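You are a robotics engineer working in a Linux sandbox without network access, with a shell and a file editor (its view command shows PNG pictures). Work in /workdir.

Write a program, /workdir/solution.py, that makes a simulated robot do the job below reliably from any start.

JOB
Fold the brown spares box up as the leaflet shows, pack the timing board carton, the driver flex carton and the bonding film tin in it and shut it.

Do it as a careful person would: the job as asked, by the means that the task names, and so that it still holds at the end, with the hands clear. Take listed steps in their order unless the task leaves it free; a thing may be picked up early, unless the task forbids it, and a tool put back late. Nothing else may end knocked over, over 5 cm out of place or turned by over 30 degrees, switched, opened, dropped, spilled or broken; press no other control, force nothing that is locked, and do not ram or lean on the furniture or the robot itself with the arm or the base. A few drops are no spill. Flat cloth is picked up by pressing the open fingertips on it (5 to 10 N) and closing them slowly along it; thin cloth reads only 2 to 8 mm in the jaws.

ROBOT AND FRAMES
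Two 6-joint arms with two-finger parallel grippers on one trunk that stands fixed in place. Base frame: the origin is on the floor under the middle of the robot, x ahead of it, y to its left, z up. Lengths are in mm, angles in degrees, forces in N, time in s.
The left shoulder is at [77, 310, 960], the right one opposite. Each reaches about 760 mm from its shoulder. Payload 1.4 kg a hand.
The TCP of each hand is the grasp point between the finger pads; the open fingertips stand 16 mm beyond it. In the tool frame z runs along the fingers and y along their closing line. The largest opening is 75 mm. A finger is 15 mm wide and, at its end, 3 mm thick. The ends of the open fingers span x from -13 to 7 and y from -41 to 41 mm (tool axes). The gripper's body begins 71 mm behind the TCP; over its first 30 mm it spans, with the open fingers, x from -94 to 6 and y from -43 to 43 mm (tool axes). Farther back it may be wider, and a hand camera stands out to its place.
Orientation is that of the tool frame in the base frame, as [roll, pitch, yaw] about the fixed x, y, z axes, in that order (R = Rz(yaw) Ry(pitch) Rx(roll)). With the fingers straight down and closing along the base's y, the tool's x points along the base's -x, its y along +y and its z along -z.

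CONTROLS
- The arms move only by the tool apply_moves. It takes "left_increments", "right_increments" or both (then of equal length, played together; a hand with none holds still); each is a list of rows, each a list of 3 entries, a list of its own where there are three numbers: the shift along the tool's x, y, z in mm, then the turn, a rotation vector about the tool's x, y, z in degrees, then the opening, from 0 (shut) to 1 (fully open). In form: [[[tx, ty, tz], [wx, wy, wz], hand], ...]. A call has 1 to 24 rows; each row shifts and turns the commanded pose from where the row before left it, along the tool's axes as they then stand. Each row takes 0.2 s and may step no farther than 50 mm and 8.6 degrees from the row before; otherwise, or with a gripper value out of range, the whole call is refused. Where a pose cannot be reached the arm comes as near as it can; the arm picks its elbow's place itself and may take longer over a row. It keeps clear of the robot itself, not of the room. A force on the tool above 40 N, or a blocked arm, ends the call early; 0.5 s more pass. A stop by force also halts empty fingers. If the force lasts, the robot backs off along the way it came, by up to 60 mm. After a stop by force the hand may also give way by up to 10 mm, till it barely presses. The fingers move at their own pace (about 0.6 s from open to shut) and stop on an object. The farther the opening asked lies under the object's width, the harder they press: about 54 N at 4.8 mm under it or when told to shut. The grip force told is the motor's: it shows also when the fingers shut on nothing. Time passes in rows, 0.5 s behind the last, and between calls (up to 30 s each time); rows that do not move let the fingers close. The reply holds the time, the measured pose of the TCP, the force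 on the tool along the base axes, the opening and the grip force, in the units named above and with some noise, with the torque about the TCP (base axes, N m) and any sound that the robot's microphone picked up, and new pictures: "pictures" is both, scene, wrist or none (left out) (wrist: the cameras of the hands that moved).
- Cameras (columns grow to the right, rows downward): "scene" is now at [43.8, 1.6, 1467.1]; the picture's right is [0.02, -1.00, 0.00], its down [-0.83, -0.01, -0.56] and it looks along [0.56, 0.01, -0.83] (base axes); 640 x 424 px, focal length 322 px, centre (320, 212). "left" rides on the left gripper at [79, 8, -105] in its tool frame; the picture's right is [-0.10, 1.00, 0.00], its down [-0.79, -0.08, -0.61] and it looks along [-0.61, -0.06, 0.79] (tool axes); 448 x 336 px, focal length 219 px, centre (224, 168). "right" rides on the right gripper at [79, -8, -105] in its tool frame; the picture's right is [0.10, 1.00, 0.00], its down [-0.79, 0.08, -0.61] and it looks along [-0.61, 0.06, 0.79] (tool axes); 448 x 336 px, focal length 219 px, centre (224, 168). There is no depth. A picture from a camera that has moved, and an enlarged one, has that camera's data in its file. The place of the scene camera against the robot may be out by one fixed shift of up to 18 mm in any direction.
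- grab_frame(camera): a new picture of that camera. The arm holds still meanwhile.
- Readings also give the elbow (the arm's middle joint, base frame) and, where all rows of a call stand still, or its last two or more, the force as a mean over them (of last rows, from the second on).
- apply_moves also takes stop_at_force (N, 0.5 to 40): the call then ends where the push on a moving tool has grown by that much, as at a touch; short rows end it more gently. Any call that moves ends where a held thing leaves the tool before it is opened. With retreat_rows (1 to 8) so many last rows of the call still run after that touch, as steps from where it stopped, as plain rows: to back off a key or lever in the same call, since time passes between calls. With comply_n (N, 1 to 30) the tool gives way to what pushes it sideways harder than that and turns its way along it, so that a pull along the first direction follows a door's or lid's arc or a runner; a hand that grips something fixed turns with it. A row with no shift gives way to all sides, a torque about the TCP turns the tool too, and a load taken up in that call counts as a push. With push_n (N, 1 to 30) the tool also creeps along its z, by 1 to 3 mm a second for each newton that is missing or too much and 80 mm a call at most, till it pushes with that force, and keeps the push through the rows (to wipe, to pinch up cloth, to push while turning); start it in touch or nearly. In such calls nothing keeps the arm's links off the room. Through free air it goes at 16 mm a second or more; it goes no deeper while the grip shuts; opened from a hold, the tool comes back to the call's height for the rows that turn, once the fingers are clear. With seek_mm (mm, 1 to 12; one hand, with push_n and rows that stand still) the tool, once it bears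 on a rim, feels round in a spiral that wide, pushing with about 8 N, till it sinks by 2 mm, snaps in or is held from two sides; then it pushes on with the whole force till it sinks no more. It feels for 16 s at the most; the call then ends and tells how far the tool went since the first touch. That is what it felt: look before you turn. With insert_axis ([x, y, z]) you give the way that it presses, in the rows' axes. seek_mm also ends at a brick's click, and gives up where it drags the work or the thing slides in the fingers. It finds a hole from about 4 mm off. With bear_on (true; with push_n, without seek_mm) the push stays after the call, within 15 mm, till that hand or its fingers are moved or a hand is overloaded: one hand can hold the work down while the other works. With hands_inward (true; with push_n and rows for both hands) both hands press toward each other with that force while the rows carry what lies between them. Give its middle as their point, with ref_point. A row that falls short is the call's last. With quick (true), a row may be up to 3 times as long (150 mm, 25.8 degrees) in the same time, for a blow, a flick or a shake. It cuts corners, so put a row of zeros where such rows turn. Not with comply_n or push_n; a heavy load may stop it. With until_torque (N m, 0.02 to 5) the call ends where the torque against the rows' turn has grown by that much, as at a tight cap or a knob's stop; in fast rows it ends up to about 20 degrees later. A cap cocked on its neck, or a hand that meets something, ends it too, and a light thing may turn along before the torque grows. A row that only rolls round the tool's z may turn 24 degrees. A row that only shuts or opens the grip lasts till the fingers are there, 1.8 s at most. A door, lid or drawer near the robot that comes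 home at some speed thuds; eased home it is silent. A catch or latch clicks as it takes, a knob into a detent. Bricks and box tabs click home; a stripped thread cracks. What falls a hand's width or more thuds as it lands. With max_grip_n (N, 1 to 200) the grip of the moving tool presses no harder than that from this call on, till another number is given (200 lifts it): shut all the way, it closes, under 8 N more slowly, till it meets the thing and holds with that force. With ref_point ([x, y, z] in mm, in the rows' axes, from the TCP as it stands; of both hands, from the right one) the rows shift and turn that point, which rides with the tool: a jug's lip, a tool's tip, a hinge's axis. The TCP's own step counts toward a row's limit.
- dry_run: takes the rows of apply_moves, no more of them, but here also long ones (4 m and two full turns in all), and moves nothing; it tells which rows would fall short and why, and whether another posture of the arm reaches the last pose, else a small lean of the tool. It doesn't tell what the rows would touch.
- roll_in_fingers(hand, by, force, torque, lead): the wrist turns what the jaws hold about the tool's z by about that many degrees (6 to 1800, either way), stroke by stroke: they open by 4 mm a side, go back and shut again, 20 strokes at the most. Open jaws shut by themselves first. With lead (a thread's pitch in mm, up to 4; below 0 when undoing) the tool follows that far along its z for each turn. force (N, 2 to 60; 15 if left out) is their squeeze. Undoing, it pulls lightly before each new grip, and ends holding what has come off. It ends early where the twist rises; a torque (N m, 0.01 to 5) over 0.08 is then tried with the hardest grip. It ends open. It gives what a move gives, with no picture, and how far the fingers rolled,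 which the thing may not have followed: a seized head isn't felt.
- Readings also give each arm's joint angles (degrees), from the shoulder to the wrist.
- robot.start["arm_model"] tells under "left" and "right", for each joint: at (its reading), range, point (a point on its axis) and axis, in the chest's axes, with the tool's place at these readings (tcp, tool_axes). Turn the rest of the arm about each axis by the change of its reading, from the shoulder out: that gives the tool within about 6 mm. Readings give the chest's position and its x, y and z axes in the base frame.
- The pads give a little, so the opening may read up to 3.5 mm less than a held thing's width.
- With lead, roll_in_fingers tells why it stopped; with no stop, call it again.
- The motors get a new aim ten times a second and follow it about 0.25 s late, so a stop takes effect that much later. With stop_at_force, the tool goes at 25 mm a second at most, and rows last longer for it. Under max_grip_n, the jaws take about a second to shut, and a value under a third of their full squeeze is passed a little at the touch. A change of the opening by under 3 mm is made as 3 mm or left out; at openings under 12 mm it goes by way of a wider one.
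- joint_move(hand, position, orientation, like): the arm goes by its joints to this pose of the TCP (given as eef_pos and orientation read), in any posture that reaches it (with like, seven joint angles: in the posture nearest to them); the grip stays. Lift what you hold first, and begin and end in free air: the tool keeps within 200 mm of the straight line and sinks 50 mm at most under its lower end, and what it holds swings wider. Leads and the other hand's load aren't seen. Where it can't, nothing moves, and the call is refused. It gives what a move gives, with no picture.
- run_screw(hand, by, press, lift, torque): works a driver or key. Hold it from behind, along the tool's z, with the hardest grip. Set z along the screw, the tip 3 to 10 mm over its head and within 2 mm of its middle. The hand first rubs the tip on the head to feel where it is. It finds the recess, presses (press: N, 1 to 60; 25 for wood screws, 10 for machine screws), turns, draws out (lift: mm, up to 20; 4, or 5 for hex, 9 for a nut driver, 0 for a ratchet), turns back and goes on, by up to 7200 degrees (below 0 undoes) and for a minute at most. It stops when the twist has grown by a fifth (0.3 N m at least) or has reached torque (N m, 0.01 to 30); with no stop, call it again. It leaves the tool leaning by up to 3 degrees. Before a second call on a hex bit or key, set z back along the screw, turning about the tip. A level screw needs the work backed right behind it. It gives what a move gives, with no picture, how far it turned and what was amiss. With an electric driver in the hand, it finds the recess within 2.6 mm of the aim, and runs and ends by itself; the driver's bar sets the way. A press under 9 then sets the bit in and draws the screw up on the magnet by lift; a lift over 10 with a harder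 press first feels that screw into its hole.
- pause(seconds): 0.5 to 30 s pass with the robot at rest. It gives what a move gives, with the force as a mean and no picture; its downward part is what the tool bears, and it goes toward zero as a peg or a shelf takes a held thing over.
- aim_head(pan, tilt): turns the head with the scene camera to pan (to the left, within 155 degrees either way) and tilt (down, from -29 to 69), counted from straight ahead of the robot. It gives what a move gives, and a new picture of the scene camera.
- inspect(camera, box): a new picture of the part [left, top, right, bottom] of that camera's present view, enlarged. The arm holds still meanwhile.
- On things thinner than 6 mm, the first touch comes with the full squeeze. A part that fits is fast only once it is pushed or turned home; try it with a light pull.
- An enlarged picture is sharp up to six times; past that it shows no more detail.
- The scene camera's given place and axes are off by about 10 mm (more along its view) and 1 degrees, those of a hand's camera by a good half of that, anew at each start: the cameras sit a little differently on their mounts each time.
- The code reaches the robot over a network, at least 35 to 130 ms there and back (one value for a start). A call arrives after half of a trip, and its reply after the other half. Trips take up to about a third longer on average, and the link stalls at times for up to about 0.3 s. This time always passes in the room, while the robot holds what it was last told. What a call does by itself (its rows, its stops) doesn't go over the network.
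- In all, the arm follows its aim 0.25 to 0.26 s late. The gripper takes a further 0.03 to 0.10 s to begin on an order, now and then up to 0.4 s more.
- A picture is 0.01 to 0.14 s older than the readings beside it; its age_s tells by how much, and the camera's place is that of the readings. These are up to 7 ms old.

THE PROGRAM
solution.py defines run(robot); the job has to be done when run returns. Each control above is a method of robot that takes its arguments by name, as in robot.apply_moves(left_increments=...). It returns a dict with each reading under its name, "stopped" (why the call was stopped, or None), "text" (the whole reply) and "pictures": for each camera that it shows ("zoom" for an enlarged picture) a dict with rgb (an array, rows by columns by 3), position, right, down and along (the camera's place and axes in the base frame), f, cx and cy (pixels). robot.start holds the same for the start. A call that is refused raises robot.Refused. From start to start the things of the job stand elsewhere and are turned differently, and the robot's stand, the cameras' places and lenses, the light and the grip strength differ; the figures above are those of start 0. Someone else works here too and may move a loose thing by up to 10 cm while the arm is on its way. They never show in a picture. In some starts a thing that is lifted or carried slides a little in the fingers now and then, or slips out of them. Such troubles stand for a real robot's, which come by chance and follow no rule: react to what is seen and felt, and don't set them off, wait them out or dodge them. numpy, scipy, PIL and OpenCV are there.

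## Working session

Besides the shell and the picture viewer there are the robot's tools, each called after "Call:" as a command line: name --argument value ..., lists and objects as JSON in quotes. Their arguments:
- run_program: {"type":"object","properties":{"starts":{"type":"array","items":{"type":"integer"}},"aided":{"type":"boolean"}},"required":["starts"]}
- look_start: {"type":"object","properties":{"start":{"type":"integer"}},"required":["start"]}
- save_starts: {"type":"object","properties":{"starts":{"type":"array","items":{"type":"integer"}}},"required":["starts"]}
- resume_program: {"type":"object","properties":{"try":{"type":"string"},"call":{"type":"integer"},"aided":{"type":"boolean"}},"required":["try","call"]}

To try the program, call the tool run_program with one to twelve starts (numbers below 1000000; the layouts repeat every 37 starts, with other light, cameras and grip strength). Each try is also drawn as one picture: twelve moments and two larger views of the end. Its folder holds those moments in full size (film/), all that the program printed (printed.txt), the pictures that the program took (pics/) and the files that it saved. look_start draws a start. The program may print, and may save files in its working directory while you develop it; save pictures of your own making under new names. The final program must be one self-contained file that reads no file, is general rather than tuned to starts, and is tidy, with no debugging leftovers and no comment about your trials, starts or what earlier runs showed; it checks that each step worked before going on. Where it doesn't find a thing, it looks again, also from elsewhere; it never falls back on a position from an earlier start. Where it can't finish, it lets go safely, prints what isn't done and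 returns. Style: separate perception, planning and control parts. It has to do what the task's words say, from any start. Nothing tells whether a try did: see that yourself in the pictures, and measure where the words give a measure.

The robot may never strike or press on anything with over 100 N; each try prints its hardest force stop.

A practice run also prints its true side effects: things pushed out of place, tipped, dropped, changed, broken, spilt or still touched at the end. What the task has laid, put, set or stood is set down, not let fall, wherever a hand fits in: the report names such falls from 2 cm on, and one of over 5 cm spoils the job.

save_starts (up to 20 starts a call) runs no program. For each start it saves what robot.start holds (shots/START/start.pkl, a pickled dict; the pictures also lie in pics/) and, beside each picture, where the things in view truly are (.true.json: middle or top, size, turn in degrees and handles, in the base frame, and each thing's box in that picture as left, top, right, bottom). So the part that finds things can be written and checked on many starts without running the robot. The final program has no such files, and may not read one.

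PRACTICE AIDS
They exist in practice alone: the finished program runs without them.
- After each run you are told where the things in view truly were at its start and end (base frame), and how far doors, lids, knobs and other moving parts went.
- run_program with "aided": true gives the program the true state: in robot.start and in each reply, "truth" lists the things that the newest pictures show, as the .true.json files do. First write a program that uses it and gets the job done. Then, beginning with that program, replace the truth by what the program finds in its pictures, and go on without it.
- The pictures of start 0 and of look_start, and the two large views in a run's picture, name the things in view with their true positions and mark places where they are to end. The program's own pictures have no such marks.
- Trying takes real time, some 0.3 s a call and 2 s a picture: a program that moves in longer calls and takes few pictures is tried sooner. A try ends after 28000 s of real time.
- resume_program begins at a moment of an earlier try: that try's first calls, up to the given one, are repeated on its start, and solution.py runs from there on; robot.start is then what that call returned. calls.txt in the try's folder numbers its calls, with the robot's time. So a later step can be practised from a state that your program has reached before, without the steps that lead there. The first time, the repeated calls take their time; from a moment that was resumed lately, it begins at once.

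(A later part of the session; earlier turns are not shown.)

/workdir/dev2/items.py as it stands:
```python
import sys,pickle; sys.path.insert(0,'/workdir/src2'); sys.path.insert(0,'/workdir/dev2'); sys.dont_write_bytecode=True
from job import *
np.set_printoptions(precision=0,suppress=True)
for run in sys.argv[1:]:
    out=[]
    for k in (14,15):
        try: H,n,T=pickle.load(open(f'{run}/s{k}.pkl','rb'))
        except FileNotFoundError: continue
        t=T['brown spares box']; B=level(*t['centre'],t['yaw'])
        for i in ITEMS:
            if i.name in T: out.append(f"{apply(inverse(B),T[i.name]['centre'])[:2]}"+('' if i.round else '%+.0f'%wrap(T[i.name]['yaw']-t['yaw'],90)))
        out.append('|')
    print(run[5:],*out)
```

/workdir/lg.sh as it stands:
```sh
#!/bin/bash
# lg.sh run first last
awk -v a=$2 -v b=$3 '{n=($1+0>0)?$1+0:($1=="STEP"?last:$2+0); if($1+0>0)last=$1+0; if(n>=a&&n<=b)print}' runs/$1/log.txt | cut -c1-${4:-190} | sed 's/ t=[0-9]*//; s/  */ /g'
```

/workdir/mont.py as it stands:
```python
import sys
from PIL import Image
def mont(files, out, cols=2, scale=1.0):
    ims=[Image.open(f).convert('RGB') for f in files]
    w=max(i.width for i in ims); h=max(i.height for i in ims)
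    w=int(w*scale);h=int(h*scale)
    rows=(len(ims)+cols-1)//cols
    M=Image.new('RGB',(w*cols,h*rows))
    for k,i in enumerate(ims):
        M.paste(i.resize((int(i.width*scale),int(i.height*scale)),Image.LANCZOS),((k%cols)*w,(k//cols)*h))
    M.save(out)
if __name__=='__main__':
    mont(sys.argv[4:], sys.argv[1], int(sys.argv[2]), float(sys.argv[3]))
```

Call:
run_program --starts '[10,11,12,13,14,16,18,19]' --aided true

```text
start 10: the program ran to its end; ended at 910 s after 502 calls; force stops 0; side effects: none; picture: runs/082_start10/film.png
truly, at the start (base frame, mm): brown spares box middle [398.0, 56.0, 741.0], turned -127.0 degrees; timing board carton middle [432.0, 298.0, 749.0], turned -89.0 degrees; brown spares box inside top [400.0, 55.0, 743.0], turned -127.0 degrees; driver flex carton middle [383.0, -197.0, 749.0], turned -88.0 degrees; bonding film tin middle [513.0, -214.0, 749.0], turned -84.0 degrees; brown spares box left front ear middle [389.0, 200.0, 741.0], turned to -0.0 degrees (shut 90.0, open 0.0); brown spares box right side middle [333.0, -31.0, 741.0], turned to 0.0 degrees (shut 90.0, open 0.0); brown spares box wall top middle [304.0, 127.0, 741.0], turned to -0.0 degrees (shut 90.0, open 0.0); brown spares box inner wall middle [284.0, 142.0, 741.0], turned to 0.0 degrees (shut 90.0, open 0.0); brown spares box front wall middle [325.0, 111.0, 741.0], turned to -0.0 degrees (shut 90.0, open 0.0); brown spares box right back ear middle [406.0, -86.0, 741.0], turned to 0.0 degrees (shut 90.0, open 0.0); brown spares box left side middle [464.0, 143.0, 741.0], turned to 0.0 degrees (shut 90.0, open 0.0); brown spares box right front ear middle [258.0, 25.0, 741.0], turned to -0.0 degrees (shut 90.0,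 open 0.0); brown spares box right lid wing middle [484.0, -132.0, 741.0], turned to 0.0 degrees (shut 90.0, open 0.0); brown spares box back wall middle [472.0, 1.0, 741.0], turned to -0.0 degrees (shut 90.0, open 0.0); brown spares box left back ear middle [537.0, 88.0, 741.0], turned to 0.0 degrees (shut 90.0, open 0.0)
truly, at the end (base frame, mm): brown spares box middle [406.0, -68.0, 741.0], turned 1.0 degrees; timing board carton middle [358.0, -62.0, 752.0], turned -89.0 degrees; brown spares box inside top [406.0, -66.0, 743.0], turned 1.0 degrees; brown spares box wall top middle [406.0, -133.0, 787.0], turned to 89.2 degrees (shut 90.0, open 0.0); brown spares box front wall middle [406.0, -137.0, 764.0], turned to 89.4 degrees (shut 90.0, open 0.0); brown spares box inner wall middle [406.0, -130.0, 764.0], turned to 91.3 degrees (shut 90.0, open 0.0); brown spares box lid flap middle [406.0, -126.0, 762.0], turned to 82.3 degrees (shut 90.0, open 0.0); brown spares box left side middle [319.0, -68.0, 764.0], turned to 90.3 degrees (shut 90.0, open 0.0); brown spares box left lid wing middle [324.0, -63.0, 766.0], turned to 89.9 degrees (shut 90.0, open 0.0); brown spares box lid middle [406.0, -60.0, 783.0], turned to 95.5 degrees (shut 90.0, open 0.0)
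truly, parts that move: brown spares box left front ear turns from 90 (shut) to 0 (open) degrees: -0 at the start, -34.1 to 160 on the way, 89.6 at the end; brown spares box right side turns from 90 (shut) to 0 (open) degrees: 0 at the start, 0 to 148.6 on the way, 89.7 at the end; brown spares box wall top turns from 90 (shut) to 0 (open) degrees: -0 at the start, -0 to 89.2 on the way, 89.2 at the end; brown spares box inner wall turns from 90 (shut) to 0 (open) degrees: 0 at the start, 0 to 111.9 on the way, 91.3 at the end; brown spares box front wall turns from 90 (shut) to 0 (open) degrees: -0 at the start, -0 to 90.6 on the way, 89.4 at the end; brown spares box right back ear turns from 90 (shut) to 0 (open) degrees: 0 at the start, -29.5 to 150.8 on the way, 89.4 at the end; brown spares box left side turns from 90 (shut) to 0 (open) degrees: 0 at the start, 0 to 149.8 on the way, 90.3 at the end; brown spares box right front ear turns from 90 (shut) to 0 (open) degrees: -0 at the start, -28.8 to 160.2 on the way, 89.6 at the end
  !! 307 roll_front:354 stopped in row 1 (right hand): the held thing left the tool; the commanded pose is now the measured one
  !! 311 roll_front:356 stopped in row 5 (right hand): the held thing left the tool; the commanded pose is now the measured one
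  !! 312 roll_front:356 stopped (right hand): the held thing left the tool; the commanded pose is now the measured one
15 shut the box call 502 t=909 (406,-68,1) Lfe=90 Rs=90 top=89 inner=91 front=89 Rbe=89 Ls=90 Rfe=90 Rw=90 back=87 Lbe=89 lid=96 Lw=90 flap=82

start 11: the program ran to its end; ended at 907 s after 493 calls; force stops 0; side effects: none; picture: runs/082_start11/film.png
truly, at the start (base frame, mm): brown spares box middle [467.0, 71.0, 741.0], turned -112.0 degrees; timing board carton middle [461.0, 268.0, 749.0], turned -82.0 degrees; brown spares box inside top [469.0, 70.0, 743.0], turned -112.0 degrees; driver flex carton middle [386.0, -191.0, 749.0], turned -118.0 degrees; bonding film tin middle [488.0, -205.0, 749.0], turned -110.0 degrees; brown spares box right front ear middle [339.0, 4.0, 741.0], turned to -0.0 degrees (shut 90.0, open 0.0); brown spares box right side middle [427.0, -31.0, 741.0], turned to 0.0 degrees (shut 90.0, open 0.0); brown spares box inner wall middle [334.0, 124.0, 741.0], turned to 0.0 degrees (shut 90.0, open 0.0); brown spares box wall top middle [358.0, 114.0, 741.0], turned to -0.0 degrees (shut 90.0, open 0.0); brown spares box front wall middle [382.0, 105.0, 741.0], turned to -0.0 degrees (shut 90.0, open 0.0); brown spares box left front ear middle [420.0, 207.0, 741.0], turned to -0.0 degrees (shut 90.0, open 0.0); brown spares box right back ear middle [512.0, -64.0, 741.0], turned to 0.0 degrees (shut 90.0, open 0.0); brown spares box left side middle [508.0, 172.0, 741.0], turned to 0.0 degrees (shut 90.0, open 0.0); brown spares box back wall middle [553.0, 37.0, 741.0], turned to -0.0 degrees (shut 90.0, open 0.0); brown spares box right lid wing middle [599.0, -88.0, 741.0], turned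 to 0.0 degrees (shut 90.0, open 0.0); brown spares box left back ear middle [592.0, 138.0, 741.0], turned to 0.0 degrees (shut 90.0, open 0.0)
truly, at the end (base frame, mm): brown spares box middle [432.0, -63.0, 741.0], turned 0.0 degrees; timing board carton middle [385.0, -58.0, 752.0], turned -90.0 degrees; brown spares box wall top middle [432.0, -129.0, 787.0], turned to 90.1 degrees (shut 90.0, open 0.0); brown spares box front wall middle [432.0, -132.0, 764.0], turned to 89.4 degrees (shut 90.0, open 0.0); brown spares box inner wall middle [432.0, -126.0, 764.0], turned to 90.4 degrees (shut 90.0, open 0.0); brown spares box lid flap middle [432.0, -121.0, 768.0], turned to 85.1 degrees (shut 90.0, open 0.0); brown spares box left side middle [345.0, -63.0, 764.0], turned to 89.2 degrees (shut 90.0, open 0.0); brown spares box left lid wing middle [350.0, -59.0, 770.0], turned to 89.6 degrees (shut 90.0, open 0.0)
truly, parts that move: brown spares box right front ear turns from 90 (shut) to 0 (open) degrees: -0 at the start, -27.8 to 159.1 on the way, 89.6 at the end; brown spares box right side turns from 90 (shut) to 0 (open) degrees: 0 at the start, 0 to 148.1 on the way, 89.2 at the end; brown spares box inner wall turns from 90 (shut) to 0 (open) degrees: 0 at the start, 0 to 111 on the way, 90.4 at the end; brown spares box wall top turns from 90 (shut) to 0 (open) degrees: -0 at the start, -0 to 90.1 on the way, 90.1 at the end; brown spares box front wall turns from 90 (shut) to 0 (open) degrees: -0 at the start, -0 to 90.6 on the way, 89.4 at the end; brown spares box left front ear turns from 90 (shut) to 0 (open) degrees: -0 at the start, -24.8 to 160 on the way, 89.6 at the end; brown spares box right back ear turns from 90 (shut) to 0 (open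) degrees: 0 at the start, -27.8 to 145.6 on the way, 89.3 at the end; brown spares box left side turns from 90 (shut) to 0 (open) degrees: 0 at the start, 0 to 146.8 on the way, 89.2 at the end
While setting the bonding film tin aside: the bonding film tin is no longer there.
15 shut the box call 493 t=906 (432,-63,0) Rfe=90 Rs=89 inner=90 top=90 front=89 Lfe=90 Rbe=89 Ls=89 back=87 Rw=90 Lbe=89 Lw=90 lid=93 flap=85

start 12: the program ran to its end; ended at 845 s after 453 calls; force stops 0; side effects: none; picture: runs/082_start12/film.png
truly, at the start (base frame, mm): brown spares box middle [407.0, 56.0, 741.0], turned -94.0 degrees; timing board carton middle [461.0, 271.0, 749.0], turned -92.0 degrees; brown spares box inside top [408.0, 56.0, 743.0], turned -94.0 degrees; driver flex carton middle [341.0, -255.0, 749.0], turned -70.0 degrees; bonding film tin middle [511.0, -257.0, 749.0], turned -98.0 degrees; brown spares box front wall middle [315.0, 63.0, 741.0], turned to -0.0 degrees (shut 90.0, open 0.0); brown spares box wall top middle [289.0, 65.0, 741.0], turned to -0.0 degrees (shut 90.0, open 0.0); brown spares box inner wall middle [264.0, 66.0, 741.0], turned to 0.0 degrees (shut 90.0, open 0.0); brown spares box left front ear middle [321.0, 172.0, 741.0], turned to -0.0 degrees (shut 90.0, open 0.0); brown spares box left side middle [415.0, 165.0, 741.0], turned to 0.0 degrees (shut 90.0, open 0.0); brown spares box right front ear middle [304.0, -46.0, 741.0], turned to -0.0 degrees (shut 90.0, open 0.0); brown spares box right side middle [398.0, -53.0, 741.0], turned to 0.0 degrees (shut 90.0, open 0.0); brown spares box back wall middle [498.0, 49.0, 741.0], turned to -0.0 degrees (shut 90.0, open 0.0); brown spares box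 left back ear middle [506.0, 158.0, 741.0], turned to 0.0 degrees (shut 90.0, open 0.0); brown spares box right back ear middle [489.0, -60.0, 741.0], turned to 0.0 degrees (shut 90.0, open 0.0); brown spares box lid middle [584.0, 43.0, 741.0], turned to 0.0 degrees (shut 90.0, open 0.0)
truly, at the end (base frame, mm): brown spares box middle [421.0, -56.0, 741.0], turned -1.0 degrees; timing board carton middle [378.0, -50.0, 752.0], turned -90.0 degrees; brown spares box inside top [421.0, -54.0, 743.0], turned -1.0 degrees; brown spares box wall top middle [420.0, -122.0, 787.0], turned to 90.4 degrees (shut 90.0, open 0.0); brown spares box front wall middle [420.0, -126.0, 764.0], turned to 89.4 degrees (shut 90.0, open 0.0); brown spares box inner wall middle [420.0, -119.0, 764.0], turned to 90.2 degrees (shut 90.0, open 0.0); brown spares box lid flap middle [420.0, -114.0, 762.0], turned to 82.4 degrees (shut 90.0, open 0.0); brown spares box left side middle [335.0, -55.0, 764.0], turned to 90.9 degrees (shut 90.0, open 0.0); brown spares box left lid wing middle [339.0, -50.0, 766.0], turned to 90.4 degrees (shut 90.0, open 0.0)
truly, parts that move: brown spares box front wall turns from 90 (shut) to 0 (open) degrees: -0 at the start, -0 to 90.7 on the way, 89.4 at the end; brown spares box wall top turns from 90 (shut) to 0 (open) degrees: -0 at the start, -0 to 90.4 on the way, 90.4 at the end; brown spares box inner wall turns from 90 (shut) to 0 (open) degrees: 0 at the start, 0 to 111.2 on the way, 90.2 at the end; brown spares box left front ear turns from 90 (shut) to 0 (open) degrees: -0 at the start, -42.9 to 161.1 on the way, 89.6 at the end; brown spares box left side turns from 90 (shut) to 0 (open) degrees: 0 at the start, 0 to 151.9 on the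 way, 90.9 at the end; brown spares box right front ear turns from 90 (shut) to 0 (open) degrees: -0 at the start, -23.7 to 159 on the way, 89.6 at the end; brown spares box right side turns from 90 (shut) to 0 (open) degrees: 0 at the start, 0 to 146.4 on the way, 89.7 at the end; brown spares box back wall turns from 90 (shut) to 0 (open) degrees: -0 at the start, -2.8 to 90.6 on the way, 87.4 at the end
15 shut the box call 453 t=844 (421,-56,-1) front=89 top=90 inner=90 Lfe=90 Ls=91 Rfe=90 Rs=90 back=87 Lbe=89 Rbe=89 lid=95 Lw=90 Rw=89 flap=82

start 13: the program ran to its end; ended at 1082 s after 680 calls; force stops 0; side effects: none; picture: runs/082_start13/film.png
truly, at the start (base frame, mm): brown spares box middle [482.0, 83.0, 741.0], turned -76.0 degrees; timing board carton middle [498.0, 300.0, 749.0], turned -91.0 degrees; brown spares box inside top [484.0, 83.0, 743.0], turned -76.0 degrees; driver flex carton middle [442.0, -224.0, 749.0], turned -98.0 degrees; bonding film tin middle [543.0, -211.0, 749.0], turned -90.0 degrees; brown spares box left front ear middle [365.0, 167.0, 741.0], turned to -0.0 degrees (shut 90.0, open 0.0); brown spares box inner wall middle [343.0, 49.0, 741.0], turned to 0.0 degrees (shut 90.0, open 0.0); brown spares box wall top middle [368.0, 55.0, 741.0], turned to -0.0 degrees (shut 90.0, open 0.0); brown spares box front wall middle [393.0, 61.0, 741.0], turned to -0.0 degrees (shut 90.0, open 0.0); brown spares box right front ear middle [416.0, -45.0, 741.0], turned to -0.0 degrees (shut 90.0, open 0.0); brown spares box left side middle [456.0, 189.0, 741.0], turned to 0.0 degrees (shut 90.0, open 0.0); brown spares box right side middle [508.0, -24.0, 741.0], turned to 0.0 degrees (shut 90.0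, open 0.0); brown spares box left back ear middle [545.0, 210.0, 741.0], turned to 0.0 degrees (shut 90.0, open 0.0); brown spares box back wall middle [571.0, 104.0, 741.0], turned to -0.0 degrees (shut 90.0, open 0.0); brown spares box right back ear middle [596.0, -2.0, 741.0], turned to 0.0 degrees (shut 90.0, open 0.0); brown spares box left lid wing middle [635.0, 221.0, 741.0], turned to 0.0 degrees (shut 90.0, open 0.0)
truly, at the end (base frame, mm): brown spares box middle [410.0, -72.0, 741.0], turned -1.0 degrees; timing board carton middle [366.0, -68.0, 752.0], turned -90.0 degrees; brown spares box inside top [410.0, -70.0, 743.0], turned -1.0 degrees; driver flex carton middle [447.0, -44.0, 752.0], turned -92.0 degrees; bonding film tin middle [445.0, -98.0, 752.0], turned -59.0 degrees; brown spares box wall top middle [409.0, -138.0, 787.0], turned to 90.2 degrees (shut 90.0, open 0.0); brown spares box front wall middle [409.0, -141.0, 764.0], turned to 89.4 degrees (shut 90.0, open 0.0); brown spares box inner wall middle [409.0, -134.0, 764.0], turned to 90.3 degrees (shut 90.0, open 0.0); brown spares box lid flap middle [409.0, -130.0, 765.0], turned to 83.9 degrees (shut 90.0, open 0.0); brown spares box left side middle [324.0, -71.0, 764.0], turned to 91.3 degrees (shut 90.0, open 0.0); brown spares box left lid wing middle [328.0, -66.0, 768.0], turned to 89.7 degrees (shut 90.0, open 0.0)
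truly, parts that move: brown spares box left front ear turns from 90 (shut) to 0 (open) degrees: -0 at the start, -44.2 to 156.9 on the way, 89.6 at the end; brown spares box inner wall turns from 90 (shut) to 0 (open) degrees: 0 at the start, 0 to 110.6 on the way, 90.3 at the end; brown spares box wall top turns from 90 (shut) to 0 (open) degrees: -0 at the start, -0 to 93.8 on the way, 90.2 at the end; brown spares box front wall turns from 90 (shut) to 0 (open) degrees: -0 at the start, -0 to 90.7 on the way, 89.4 at the end; brown spares box right front ear turns from 90 (shut) to 0 (open) degrees: -0 at the start, -27.8 to 158.7 on the way, 89.6 at the end; brown spares box left side turns from 90 (shut) to 0 (open) degrees: 0 at the start, 0 to 152.2 on the way, 91.3 at the end; brown spares box right side turns from 90 (shut) to 0 (open) degrees: 0 at the start, 0 to 148.4 on the way, 89.5 at the end; brown spares box left back ear turns from 90 (shut) to 0 (open) degrees: 0 at the start, -44.8 to 145.8 on the way, 89.4 at the end
While trying to pack the bonding film tin: the bonding film tin does not lie in its place.
While trying to pack the bonding film tin: the bonding film tin does not lie in its place.
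While trying to pack the bonding film tin: the bonding film tin does not lie in its place.
15 shut the box call 680 t=1081 (410,-72,-1) Lfe=90 inner=90 top=90 front=89 Rfe=90 Ls=91 Rs=90 Lbe=89 back=87 Rbe=89 Lw=90 lid=94 Rw=90 flap=84

start 14: the program ran to its end; ended at 945 s after 544 calls; force stops 0; side effects: none; picture: runs/082_start14/film.png
truly, at the start (base frame, mm): brown spares box middle [464.0, 73.0, 741.0], turned -88.0 degrees; timing board carton middle [464.0, 425.0, 749.0], turned -92.0 degrees; brown spares box inside top [466.0, 73.0, 743.0], turned -88.0 degrees; driver flex carton middle [352.0, -114.0, 749.0], turned -96.0 degrees; bonding film tin middle [493.0, -120.0, 749.0], turned -85.0 degrees; brown spares box left front ear middle [366.0, 178.0, 741.0], turned to -0.0 degrees (shut 90.0, open 0.0); brown spares box left side middle [460.0, 182.0, 741.0], turned to 0.0 degrees (shut 90.0, open 0.0); brown spares box wall top middle [347.0, 68.0, 741.0], turned to -0.0 degrees (shut 90.0, open 0.0); brown spares box inner wall middle [321.0, 67.0, 741.0], turned to 0.0 degrees (shut 90.0, open 0.0); brown spares box front wall middle [372.0, 69.0, 741.0], turned to -0.0 degrees (shut 90.0, open 0.0); brown spares box left back ear middle [551.0, 185.0, 741.0], turned to 0.0 degrees (shut 90.0, open 0.0); brown spares box right front ear middle [374.0, -40.0, 741.0], turned to -0.0 degrees (shut 90.0, open 0.0); brown spares box back wall middle [556.0, 76.0, 741.0], turned to -0.0 degrees (shut 90.0, open 0.0); brown spares box right side middle [468.0, -36.0, 741.0], turned to 0.0 degrees (shut 90.0, open 0.0); brown spares box left lid wing middle [641.0, 178.0, 741.0], turned to 0.0 degrees (shut 90.0, open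 0.0); brown spares box right back ear middle [559.0, -33.0, 741.0], turned to 0.0 degrees (shut 90.0, open 0.0)
truly, at the end (base frame, mm): brown spares box middle [422.0, -76.0, 741.0], turned 0.0 degrees; timing board carton middle [378.0, -70.0, 752.0], turned -90.0 degrees; brown spares box wall top middle [422.0, -142.0, 787.0], turned to 89.4 degrees (shut 90.0, open 0.0); brown spares box front wall middle [422.0, -145.0, 764.0], turned to 89.4 degrees (shut 90.0, open 0.0); brown spares box inner wall middle [422.0, -138.0, 764.0], turned to 91.1 degrees (shut 90.0, open 0.0); brown spares box lid flap middle [422.0, -134.0, 768.0], turned to 85.2 degrees (shut 90.0, open 0.0); brown spares box left side middle [335.0, -75.0, 764.0], turned to 89.2 degrees (shut 90.0, open 0.0); brown spares box left lid wing middle [340.0, -71.0, 770.0], turned to 89.5 degrees (shut 90.0, open 0.0)
truly, parts that move: brown spares box left front ear turns from 90 (shut) to 0 (open) degrees: -0 at the start, -26.3 to 159.6 on the way, 89.6 at the end; brown spares box left side turns from 90 (shut) to 0 (open) degrees: 0 at the start, 0 to 147.4 on the way, 89.2 at the end; brown spares box wall top turns from 90 (shut) to 0 (open) degrees: -0 at the start, -0 to 89.4 on the way, 89.4 at the end; brown spares box inner wall turns from 90 (shut) to 0 (open) degrees: 0 at the start, 0 to 110.8 on the way, 91.1 at the end; brown spares box front wall turns from 90 (shut) to 0 (open) degrees: -0 at the start, -0 to 90.6 on the way, 89.4 at the end; brown spares box left back ear turns from 90 (shut) to 0 (open) degrees: 0 at the start, -26.8 to 146.2 on the way, 89.3 at the end; brown spares box right front ear turns from 90 (shut) to 0 (open) degrees: -0 at the start, -27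 to 160.7 on the way, 89.6 at the end; brown spares box back wall turns from 90 (shut) to 0 (open) degrees: -0 at the start, -4.2 to 90.6 on the way, 87.2 at the end
While trying to pack the bonding film tin: the bonding film tin does not lie in its place.
15 shut the box call 544 t=944 (422,-76,0) Lfe=90 Ls=89 top=89 inner=91 front=89 Lbe=89 Rfe=90 back=87 Rs=89 Lw=90 Rbe=89 lid=93 Rw=90 flap=85

start 16: the program ran to its end; ended at 865 s after 484 calls; force stops 0; side effects: none; picture: runs/082_start16/film.png
truly, at the start (base frame, mm): brown spares box middle [416.0, 112.0, 741.0], turned -110.0 degrees; timing board carton middle [460.0, 344.0, 749.0], turned -102.0 degrees; brown spares box inside top [418.0, 112.0, 743.0], turned -110.0 degrees; driver flex carton middle [354.0, -144.0, 749.0], turned -82.0 degrees; bonding film tin middle [508.0, -139.0, 749.0], turned -98.0 degrees; brown spares box front wall middle [329.0, 143.0, 741.0], turned to -0.0 degrees (shut 90.0, open 0.0); brown spares box wall top middle [305.0, 152.0, 741.0], turned to -0.0 degrees (shut 90.0, open 0.0); brown spares box left front ear middle [364.0, 247.0, 741.0], turned to -0.0 degrees (shut 90.0, open 0.0); brown spares box inner wall middle [281.0, 160.0, 741.0], turned to 0.0 degrees (shut 90.0, open 0.0); brown spares box left side middle [452.0, 215.0, 741.0], turned to 0.0 degrees (shut 90.0, open 0.0); brown spares box right front ear middle [291.0, 41.0, 741.0], turned to -0.0 degrees (shut 90.0, open 0.0); brown spares box right side middle [379.0, 9.0, 741.0], turned to 0.0 degrees (shut 90.0, open 0.0); brown spares box back wall middle [502.0, 82.0, 741.0], turned to -0.0 degrees (shut 90.0, open 0.0); brown spares box left back ear middle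 [538.0, 184.0, 741.0], turned to 0.0 degrees (shut 90.0, open 0.0); brown spares box right back ear middle [465.0, -21.0, 741.0], turned to 0.0 degrees (shut 90.0, open 0.0); brown spares box lid middle [584.0, 53.0, 741.0], turned to 0.0 degrees (shut 90.0, open 0.0)
truly, at the end (base frame, mm): brown spares box middle [421.0, -69.0, 741.0], turned -1.0 degrees; timing board carton middle [376.0, -66.0, 752.0], turned -91.0 degrees; brown spares box inside top [421.0, -68.0, 743.0], turned -1.0 degrees; brown spares box wall top middle [419.0, -135.0, 787.0], turned to 89.1 degrees (shut 90.0, open 0.0); brown spares box front wall middle [419.0, -139.0, 764.0], turned to 89.4 degrees (shut 90.0, open 0.0); brown spares box inner wall middle [419.0, -132.0, 764.0], turned to 91.4 degrees (shut 90.0, open 0.0); brown spares box lid flap middle [420.0, -127.0, 765.0], turned to 83.7 degrees (shut 90.0, open 0.0); brown spares box left side middle [334.0, -67.0, 764.0], turned to 89.4 degrees (shut 90.0, open 0.0); brown spares box left lid wing middle [339.0, -62.0, 768.0], turned to 89.8 degrees (shut 90.0, open 0.0)
truly, parts that move: brown spares box front wall turns from 90 (shut) to 0 (open) degrees: -0 at the start, -0 to 90.7 on the way, 89.4 at the end; brown spares box wall top turns from 90 (shut) to 0 (open) degrees: -0 at the start, -0 to 89.1 on the way, 89.1 at the end; brown spares box left front ear turns from 90 (shut) to 0 (open) degrees: -0 at the start, -27.9 to 159.9 on the way, 89.6 at the end; brown spares box inner wall turns from 90 (shut) to 0 (open) degrees: 0 at the start, 0 to 110.7 on the way, 91.4 at the end; brown spares box left side turns from 90 (shut) to 0 (open) degrees: 0 at the start, 0 to 148.4 on the way, 89.4 at the end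; brown spares box right front ear turns from 90 (shut) to 0 (open) degrees: -0 at the start, -27.3 to 159.6 on the way, 89.6 at the end; brown spares box right side turns from 90 (shut) to 0 (open) degrees: 0 at the start, 0 to 147.7 on the way, 89.4 at the end; brown spares box back wall turns from 90 (shut) to 0 (open) degrees: -0 at the start, -2.8 to 90.6 on the way, 87.3 at the end
  !! 287 roll_front:354 stopped in row 1 (right hand): the held thing left the tool; the commanded pose is now the measured one
15 shut the box call 484 t=864 (421,-69,-1) front=89 top=89 Lfe=90 inner=91 Ls=89 Rfe=90 Rs=89 back=87 Lbe=89 Rbe=89 lid=94 Lw=90 Rw=90 flap=84

start 18: the program ran to its end; ended at 991 s after 536 calls; force stops 1, the hardest at 40 N; side effects: none; picture: runs/082_start18/film.png
truly, at the start (base frame, mm): brown spares box middle [490.0, 150.0, 741.0], turned -57.0 degrees; timing board carton middle [514.0, 392.0, 749.0], turned -87.0 degrees; brown spares box inside top [491.0, 150.0, 743.0], turned -57.0 degrees; driver flex carton middle [422.0, -103.0, 749.0], turned -93.0 degrees; bonding film tin middle [532.0, -125.0, 749.0], turned -71.0 degrees; brown spares box left front ear middle [352.0, 191.0, 741.0], turned to -0.0 degrees (shut 90.0, open 0.0); brown spares box inner wall middle [369.0, 72.0, 741.0], turned to 0.0 degrees (shut 90.0, open 0.0); brown spares box right front ear middle [469.0, 7.0, 741.0], turned to -0.0 degrees (shut 90.0, open 0.0); brown spares box wall top middle [391.0, 86.0, 741.0], turned to -0.0 degrees (shut 90.0, open 0.0); brown spares box front wall middle [413.0, 100.0, 741.0], turned to -0.0 degrees (shut 90.0, open 0.0); brown spares box left side middle [431.0, 242.0, 741.0], turned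 to 0.0 degrees (shut 90.0, open 0.0); brown spares box right side middle [549.0, 58.0, 741.0], turned to 0.0 degrees (shut 90.0, open 0.0); brown spares box left back ear middle [508.0, 290.0, 741.0], turned to 0.0 degrees (shut 90.0, open 0.0); brown spares box back wall middle [567.0, 199.0, 741.0], turned to -0.0 degrees (shut 90.0, open 0.0); brown spares box right back ear middle [625.0, 107.0, 741.0], turned to 0.0 degrees (shut 90.0, open 0.0); brown spares box left lid wing middle [589.0, 330.0, 741.0], turned to 0.0 degrees (shut 90.0, open 0.0)
truly, at the end (base frame, mm): brown spares box middle [427.0, -58.0, 741.0], turned 0.0 degrees; timing board carton middle [383.0, -49.0, 752.0], turned -89.0 degrees; brown spares box inside top [427.0, -56.0, 743.0], turned 0.0 degrees; brown spares box wall top middle [427.0, -124.0, 787.0], turned to 89.0 degrees (shut 90.0, open 0.0); brown spares box front wall middle [427.0, -127.0, 764.0], turned to 89.4 degrees (shut 90.0, open 0.0); brown spares box inner wall middle [427.0, -120.0, 764.0], turned to 91.6 degrees (shut 90.0, open 0.0); brown spares box lid flap middle [427.0, -116.0, 765.0], turned to 83.9 degrees (shut 90.0, open 0.0); brown spares box left side middle [340.0, -58.0, 764.0], turned to 89.4 degrees (shut 90.0, open 0.0); brown spares box left lid wing middle [345.0, -53.0, 768.0], turned to 89.6 degrees (shut 90.0, open 0.0)
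truly, parts that move: brown spares box left front ear turns from 90 (shut) to 0 (open) degrees: -0 at the start, -27.8 to 160.8 on the way, 89.6 at the end; brown spares box inner wall turns from 90 (shut) to 0 (open) degrees: 0 at the start, 0 to 112.1 on the way, 91.6 at the end; brown spares box right front ear turns from 90 (shut) to 0 (open) degrees: -0 at the start, -26.8 to 159.3 on the way, 89.6 at the end; brown spares box wall top turns from 90 (shut) to 0 (open) degrees: -0 at the start, -0.1 to 89 on the way, 89 at the end; brown spares box front wall turns from 90 (shut) to 0 (open) degrees: -0 at the start, -0.5 to 90.7 on the way, 89.4 at the end; brown spares box left side turns from 90 (shut) to 0 (open) degrees: 0 at the start, 0 to 148 on the way, 89.4 at the end; brown spares box right side turns from 90 (shut) to 0 (open) degrees: 0 at the start, 0 to 147.5 on the way, 89.4 at the end; brown spares box left back ear turns from 90 (shut) to 0 (open) degrees: 0 at the start, -27.8 to 145.3 on the way, 89.4 at the end
  !! 124 drag:163 stopped in row 15 (right hand): the force on the tool passed its limit at 40 N (the readings are from after the stop); the commanded pose is now the measured one
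While trying to draw the blank into place: a move was cut short (stopped in row 15 (right hand): the force on the tool passed its limit at 40 N (the readings are from after the stop); the commanded pose is now the measured one).
  !! 343 roll_front:356 stopped in row 5 (right hand): the held thing left the tool; the commanded pose is now the measured one
  !! 344 roll_front:356 stopped (right hand): the held thing left the tool; the commanded pose is now the measured one
15 shut the box call 536 t=990 (427,-58,0) Lfe=90 inner=92 Rfe=90 top=89 front=89 Ls=89 Rs=89 Lbe=89 back=87 Rbe=89 Lw=90 lid=94 Rw=90 flap=84

start 19: the program ran to its end; ended at 872 s after 483 calls; force stops 0; side effects: none; picture: runs/082_start19/film.png
truly, at the start (base frame, mm): brown spares box middle [382.0, 76.0, 741.0], turned -124.0 degrees; timing board carton middle [459.0, 308.0, 749.0], turned -86.0 degrees; brown spares box inside top [383.0, 75.0, 743.0], turned -124.0 degrees; driver flex carton middle [348.0, -198.0, 749.0], turned -96.0 degrees; bonding film tin middle [510.0, -219.0, 749.0], turned -83.0 degrees; brown spares box right back ear middle [396.0, -66.0, 741.0], turned to 0.0 degrees (shut 90.0, open 0.0); brown spares box right side middle [320.0, -15.0, 741.0], turned to 0.0 degrees (shut 90.0, open 0.0); brown spares box wall top middle [284.0, 142.0, 741.0], turned to -0.0 degrees (shut 90.0, open 0.0); brown spares box inner wall middle [263.0, 156.0, 741.0], turned to -0.0 degrees (shut 90.0, open 0.0); brown spares box front wall middle [306.0, 127.0, 741.0], turned to -0.0 degrees (shut 90.0, open 0.0); brown spares box right lid wing middle [476.0, -108.0, 741.0], turned to 0.0 degrees (shut 90.0, open 0.0); brown spares box right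 front ear middle [242.0, 38.0, 741.0], turned to -0.0 degrees (shut 90.0, open 0.0); brown spares box left front ear middle [365.0, 219.0, 741.0], turned to -0.0 degrees (shut 90.0, open 0.0); brown spares box back wall middle [457.0, 24.0, 741.0], turned to -0.0 degrees (shut 90.0, open 0.0); brown spares box left side middle [443.0, 166.0, 741.0], turned to 0.0 degrees (shut 90.0, open 0.0); brown spares box lid middle [529.0, -25.0, 741.0], turned to -0.0 degrees (shut 90.0, open 0.0)
truly, at the end (base frame, mm): brown spares box middle [430.0, -69.0, 741.0], turned 0.0 degrees; timing board carton middle [382.0, -65.0, 752.0], turned -90.0 degrees; brown spares box inside top [430.0, -67.0, 743.0], turned 0.0 degrees; brown spares box wall top middle [430.0, -135.0, 787.0], turned to 88.5 degrees (shut 90.0, open 0.0); brown spares box front wall middle [430.0, -138.0, 764.0], turned to 89.4 degrees (shut 90.0, open 0.0); brown spares box inner wall middle [430.0, -132.0, 765.0], turned to 92.1 degrees (shut 90.0, open 0.0); brown spares box lid flap middle [430.0, -127.0, 768.0], turned to 85.0 degrees (shut 90.0, open 0.0); brown spares box left side middle [344.0, -68.0, 764.0], turned to 89.4 degrees (shut 90.0, open 0.0); brown spares box left lid wing middle [348.0, -64.0, 769.0], turned to 90.0 degrees (shut 90.0, open 0.0)
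truly, parts that move: brown spares box right back ear turns from 90 (shut) to 0 (open) degrees: 0 at the start, -23.5 to 150.4 on the way, 89.4 at the end; brown spares box right side turns from 90 (shut) to 0 (open) degrees: 0 at the start, 0 to 146.1 on the way, 89.2 at the end; brown spares box wall top turns from 90 (shut) to 0 (open) degrees: -0 at the start, -0 to 88.5 on the way, 88.5 at the end; brown spares box inner wall turns from 90 (shut) to 0 (open) degrees: -0 at the start, -0 to 111 on the way, 92.1 at the end; brown spares box front wall turns from 90 (shut) to 0 (open) degrees: -0 at the start, -0.5 to 90.7 on the way, 89.4 at the end; brown spares box right lid wing turns from 90 (shut) to 0 (open) degrees: 0 at the start, -0.1 to 156 on the way, 89.2 at the end; brown spares box right front ear turns from 90 (shut) to 0 (open) degrees: -0 at the start, -23 to 160.2 on the way, 89.6 at the end; brown spares box left front ear turns from 90 (shut) to 0 (open) degrees: -0 at the start, -26.1 to 159.6 on the way, 89.6 at the end
15 shut the box call 483 t=871 (430,-69,0) Rbe=89 Rs=89 top=88 inner=92 front=89 Rw=89 Rfe=90 Lfe=90 back=87 Ls=89 lid=93 Lbe=89 Lw=90 flap=85
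```

```bash
cd /workdir; python3 dev2/items.py runs/082_start*; awk '/STEP 13/{f=1} /STEP 14/{f=0} f' runs/082_start13/log.txt | grep -E "ITEM|LOOK|pick:557|set_down:57[5-7]" | sed -E 's/ t=[0-9]+//; s/  */ /g; s/bonding film tin//' | cut -c1-130; awk '/STEP 13/{f=1} /STEP 14/{f=0} f' runs/082_start14/log.txt | grep -E "ITEM|LOOK|pick:557|set_down:57[5-7]" | sed -E 's/ t=[0-9]+//; s/  */ /g; s/bonding film tin//' | cut -c1-130; ./lg.sh 082_start18 121 125 200;  awk -v n="--- 124" '$0==n{f=1;next} /^---/{f=0} f' runs/082_start18/text.txt | tr '\n' ' ' | cut -c1-700
```

```text
082_start10 [-48.   2.]+1 [36. 30.]+0 [ 36. -22.] | [-48.   7.]+0 [36. 34.]-2 [ 35. -20.] |
082_start11 [-46.   3.]+0 [37. 34.]+0 [ 38. -21.] | [-47.   5.]+0 [37. 38.]+0 [ 37. -18.] |
082_start12 [-44.   5.]+0 [36. 29.]-1 [ 34. -27.] | [-43.   5.]+1 [35. 32.]-1 [ 36. -28.] |
082_start13 [-44.   2.]+0 [37. 27.]-1 [ 35. -26.] | [-44.   3.]+1 [37. 29.]-1 [ 35. -25.] |
082_start14 [-45.   3.]+0 [38. 38.]-1 [ 36. -32.] | [-44.   6.]+0 [37. 39.]-1 [ 37. -32.] |
082_start16 [-45.   1.]+1 [35. 30.]-1 [ 35. -26.] | [-45.   2.]+0 [35. 32.]-1 [ 34. -26.] |
082_start18 [-44.   6.]+0 [33. 29.]-1 [ 34. -27.] | [-44.   9.]+1 [34. 33.]+0 [ 34. -24.] |
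082_start19 [-47.   2.]+0 [36. 29.]-1 [ 35. -23.] | [-48.   4.]+0 [37. 32.]-1 [ 35. -23.] |
 ITEM 458 find_item:481  True [10.1 2.8] -2.3 z 749.0 0
 ITEM 460 pick:546  True [11.8 3.8] -1.3 z 749.0 0
470 pick:557 (432,-23,-55) |r [215 -12 5] miss[-3 1 -0] F[-0 2 -1] w43.9
480 set_down:577 (432,-23,-55) |r [35 -26 8] miss[-1 -4 -0] F[1 1 -1] w58.0
 LOOK 484 pack:522 share 0.84 [9.4 2.2] -0.1
 ITEM 485 find_item:481  False
 ITEM 486 find_item:481  False
 ITEM 487 find_item:481  False
 ITEM 489 <genexpr>:487  False
 ITEM 489 <genexpr>:487  False
 ITEM 489 <genexpr>:487  False
 ITEM 491 <genexpr>:487  True [ 9.1 -2.6] -3.0 z 752.0 0
 LOOK 494 attempt:707 share 0.84 [9.4 2.2] -0.1
 ITEM 495 find_item:481  False
 ITEM 496 find_item:481  False
 ITEM 497 find_item:481  False
 ITEM 499 <genexpr>:487  False
 ITEM 499 <genexpr>:487  False
 ITEM 499 <genexpr>:487  False
 ITEM 501 <genexpr>:487  True [ 9.1 -1. ] -13.3 z 752.0 0
 ITEM 504 pick:546  True [12.8 5.1] -2.9 z 752.0 0
514 pick:557 (432,-23,-55) |r [34 -29 6] miss[1 -3 -1] F[-1 2 0] w43.9
527 set_down:577 (432,-23,-55) |r [36 -31 8] miss[-0 -9 1] F[1 2 1] w58.0
 LOOK 531 pack:522 share 0.84 [9.3 2.2] -0.1
 ITEM 532 find_item:481  False
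 ITEM 533 find_item:481  False
 ITEM 534 find_item:481  False
 ITEM 536 <genexpr>:487  False
 ITEM 536 <genexpr>:487  False
 ITEM 536 <genexpr>:487  False
 ITEM 538 <genexpr>:487  True [10.5 -2. ] -14.3 z 752.0 0
 LOOK 541 attempt:707 share 0.85 [9.3 2.2] -0.1
 ITEM 542 find_item:481  False
 ITEM 543 find_item:481  False
 ITEM 544 find_item:481  False
 ITEM 546 <genexpr>:487  False
 ITEM 546 <genexpr>:487  False
 ITEM 546 <genexpr>:487  False
 ITEM 548 <genexpr>:487  True [10.2 -1.4] 10.5 z 752.0 0
 ITEM 551 pick:546  True [14.4 5.6] 6.3 z 752.0 0
562 pick:557 (432,-23,-55) |r [35 -21 11] miss[0 6 5] F[1 2 1] w42.8
574 set_down:577 (431,-23,-55) |r [36 -21 10] miss[-0 1 3] F[-1 -0 -0] w57.8
 LOOK 578 pack:522 share 0.83 [10. 1.8] -0.2
 ITEM 579 find_item:481  False
 ITEM 580 find_item:481  False
 ITEM 581 find_item:481  False
 ITEM 583 <genexpr>:487  False
 ITEM 583 <genexpr>:487  False
 ITEM 583 <genexpr>:487  False
 ITEM 585 <genexpr>:487  True [ 8.5 -0.1] 8.6 z 752.0 0
 LOOK 588 attempt:707 share 0.82 [10.1 1.9] -0.2
 ITEM 589 find_item:481  False
 ITEM 590 find_item:481  False
 ITEM 591 find_item:481  False
 ITEM 593 <genexpr>:487  False
 ITEM 593 <genexpr>:487  False
 ITEM 593 <genexpr>:487  False
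 ITEM 595 <genexpr>:487  True [ 8.8 -0.2] -1.1 z 752.0 0
 ITEM 598 pick:546  True [12.5 6.5] 11.8 z 752.0 0
608 pick:557 (431,-23,-55) |r [34 -24 7] miss[1 3 -0] F[-0 1 1] w43.9
621 set_down:577 (431,-23,-55) |r [36 -19 12] miss[0 3 5] F[-0 1 0] w57.9
 LOOK 625 pack:522 share 0.83 [10. 2.] -0.3
 ITEM 626 find_item:481  False
 ITEM 627 find_item:481  True [13.8 0.7] -6.0 z 752.0 0
 ITEM 435 find_item:481  True [-3.3 8.1] -9.2 z 749.0 0
 ITEM 437 pick:546  True [-1.9 8.7] -8.8 z 749.0 0
448 pick:557 (424,-28,-57) |r [236 -41 -1] miss[-1 -4 -5] F[-2 -2 -2] w44.3
461 set_down:577 (424,-28,-57) |r [39 -20 3] miss[3 2 -4] F[0 0 0] w58.3
 LOOK 465 pack:522 share 1.00 [-5.2 6.8] 0.2
 ITEM 466 find_item:481  True [-1.5 6.6] -12.6 z 752.0 0
 LOOK 468 attempt:707 share 0.98 [-5. 6.7] 0.3
 ITEM 469 find_item:481  True [-1.3 6.5] -7.4 z 752.0 0
 ITEM 471 pick:546  True [-2.3 10.6] 13.8 z 752.0 0
480 pick:557 (424,-28,-57) |r [38 -8 8] miss[2 2 -1] F[-0 0 0] w44.3
485 set_down:577 (424,-28,-57) |r [36 -26 7] miss[0 -4 -2] F[-1 1 0] w58.3
 LOOK 489 pack:522 share 0.98 [-4.9 6.7] 0.3
 ITEM 490 find_item:481  True [-0.6 5.4] -4.7 z 752.0 0
121 drag:154 (490,150,-57) |l [-110 90 27] miss[-0 -2 -1] F[-1 -1 -1] w0.0 |r [106 -98 29] miss[-4 -0 1] F[-1 -0 -0] w0.0
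123 drag:155 (490,150,-57) |l [-110 91 5] miss[-0 -1 5] F[2 0 -4] w0.0 |r [106 -100 3] miss[-4 -2 3] F[0 1 -3] w0.0
124 drag:163 (459,108,-72) |l [-66 65 3] miss[-46 27 -19] F[-0 -1 -0] w0.0 |r [84 -186 2] miss[18 54 -20] F[-1 0 0] w0.0
125 drag:163 (459,108,-72) 
clock: 184.4 left_eef_pos: [507.4, 232.3, 761.8] left_orientation: [177.0, 20.9, 169.4] left_contact_force: [0.8, 0.1, 0.3] left_moment: [0.02, -0.03, 0.0] left_grip_width: 0.0 left_grip_force: 36.4 left_joint angles: [9.7, 44.0, 0.0, 95.7, 19.3, 92.7, -0.9] left_elbow: [261.0, 265.8, 1150.2] right_eef_pos: [363.2, -19.3, 763.9] right_orientation: [-179.5, 23.2, -137.6] right_contact_force: [0.5, -0.9, -0.5] right_moment: [0.02, -0.07, 0.0] right_grip_width: 0.0 right_grip_force: 0.2 right_joint angles: [43.1, 35.8, 0.0, 110.9, 10.1, 90.8, 0.6] right_elbow: [187.8, -181.0, 1173.9] left joints allow a turn about the tool's z of: [120.0, -120.0] right joints allow a turn about the tool's z of:
```

```bash
cd /workdir; ./lg.sh 082_start13 470 481 150 | sed 's/([^)]*)//';  ./lg.sh 082_start13 505 528 150 | sed 's/([^)]*)//'; python3 mont.py tmp/m.png 2 1 runs/082_start13/pics/485_zoom.png runs/082_start14/pics/466_zoom.png
```

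```text
470 pick:557  |r [215 -12 5] miss[-3 1 -0] F[-0 2 -1] w43.9
471 set_down:567  |r [34 -22 61] miss[-2 -0 -1] F[0 -5 0] w43.9
472 set_down:569  |r [33 -24 31] miss[-3 -2 -2] F[1 -0 -1] w43.9
473 set_down:570  |r [34 -24 31] miss[-2 -2 -2] F[0 1 0] w43.9
474 set_down:570  |r [37 -24 30] miss[1 -2 -3] F[0 3 1] w43.9
475 set_down:570  |r [35 -21 32] miss[-1 1 -1] F[-0 -1 1] w43.9
476 set_down:570  |r [34 -21 32] miss[-2 1 -1] F[-0 -0 1] w43.9
477 set_down:571  |r [34 -22 13] miss[-2 0 -2] F[-0 2 0] w43.9
478 set_down:573  |r [35 -22 13] miss[-1 -0 -1] F[-0 -3 1] w43.9
479 set_down:574  |r [35 -28 8] miss[-1 -6 1] F[-0 0 -8] w43.9
480 set_down:577  |r [35 -26 8] miss[-1 -4 -0] F[1 1 -1] w58.0
481 set_down:579  |r [34 -26 63] miss[-2 -4 -4] F[0 1 1] w58.0
505 pick:553  |r [28 -27 26] miss[-5 -1 -2] F[-1 4 -1] w60.0
506 pick:554  |r [30 -27 27] miss[-3 -1 -2] F[0 0 2] w60.0
507 pick:554  |r [32 -26 27] miss[-1 0 -1] F[0 -4 0] w60.0
508 pick:554  |r [33 -26 29] miss[0 -0 1] F[1 -1 1] w60.0
509 pick:555  |r [32 -29 8] miss[-1 -3 1] F[-0 3 -1] w60.0
510 pick:556  |r [33 -32 2] miss[-0 -6 -4] F[0 1 -0] w60.0
511 pick:556  |r [32 -28 3] miss[-1 -2 -4] F[-0 3 -0] w60.0
512 pick:556  |r [33 -29 2] miss[0 -3 -5] F[-0 -2 0] w60.0
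513 pick:556  |r [33 -29 4] miss[0 -3 -2] F[1 -1 1] w60.0
514 pick:557  |r [34 -29 6] miss[1 -3 -1] F[-1 2 0] w43.9
515 set_down:567  |r [36 -27 59] miss[0 -5 -3] F[1 5 0] w43.9
516 set_down:569  |r [35 -26 28] miss[-1 -4 -2] F[0 2 -0] w43.9
517 set_down:570  |r [36 -30 22] miss[-0 -8 -9] F[0 4 -0] w43.9
518 set_down:570  |r [36 -20 30] miss[0 2 -1] F[-0 1 1] w43.9
519 set_down:570  |r [34 -24 32] miss[-2 -2 1] F[0 -1 1] w43.9
520 set_down:570  |r [35 -23 31] miss[-1 -1 0] F[-0 2 -0] w43.9
521 set_down:571  |r [36 -27 10] miss[-0 -5 -3] F[1 1 -0] w43.9
522 set_down:573  |r [35 -24 9] miss[-1 -2 -4] F[1 1 -0] w43.9
523 set_down:573  |r [35 -24 8] miss[-1 -2 -4] F[0 3 0] w43.9
524 set_down:573  |r [36 -20 13] miss[-0 2 0] F[0 3 -0] w43.9
525 set_down:573  |r [35 -31 8] miss[-1 -9 -5] F[0 -2 1] w43.9
526 set_down:574  |r [35 -31 6] miss[-1 -9 0] F[-1 3 -3] w43.9
527 set_down:577  |r [36 -31 8] miss[-0 -9 1] F[1 2 1] w58.0
528 set_down:579  |r [36 -30 62] miss[-0 -8 -2] F[-0 -0 0] w58.0Traceback (most recent call last):
  File "/workdir/mont.py", line 13, in <module>
    mont(sys.argv[4:], sys.argv[1], int(sys.argv[2]), float(sys.argv[3]))
    ~~~~^^^^^^^^^^^^^^^^^^^^^^^^^^^^^^^^^^^^^^^^^^^^^^^^^^^^^^^^^^^^^^^^^
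  File "/workdir/mont.py", line 4, in mont
    ims=[Image.open(f).convert('RGB') for f in files]
         ~~~~~~~~~~^^^
    fp = builtins.open(filename, "rb")
FileNotFoundError: [Errno 2] No such file or directory: 'runs/082_start13/pics/485_zoom.png'
```

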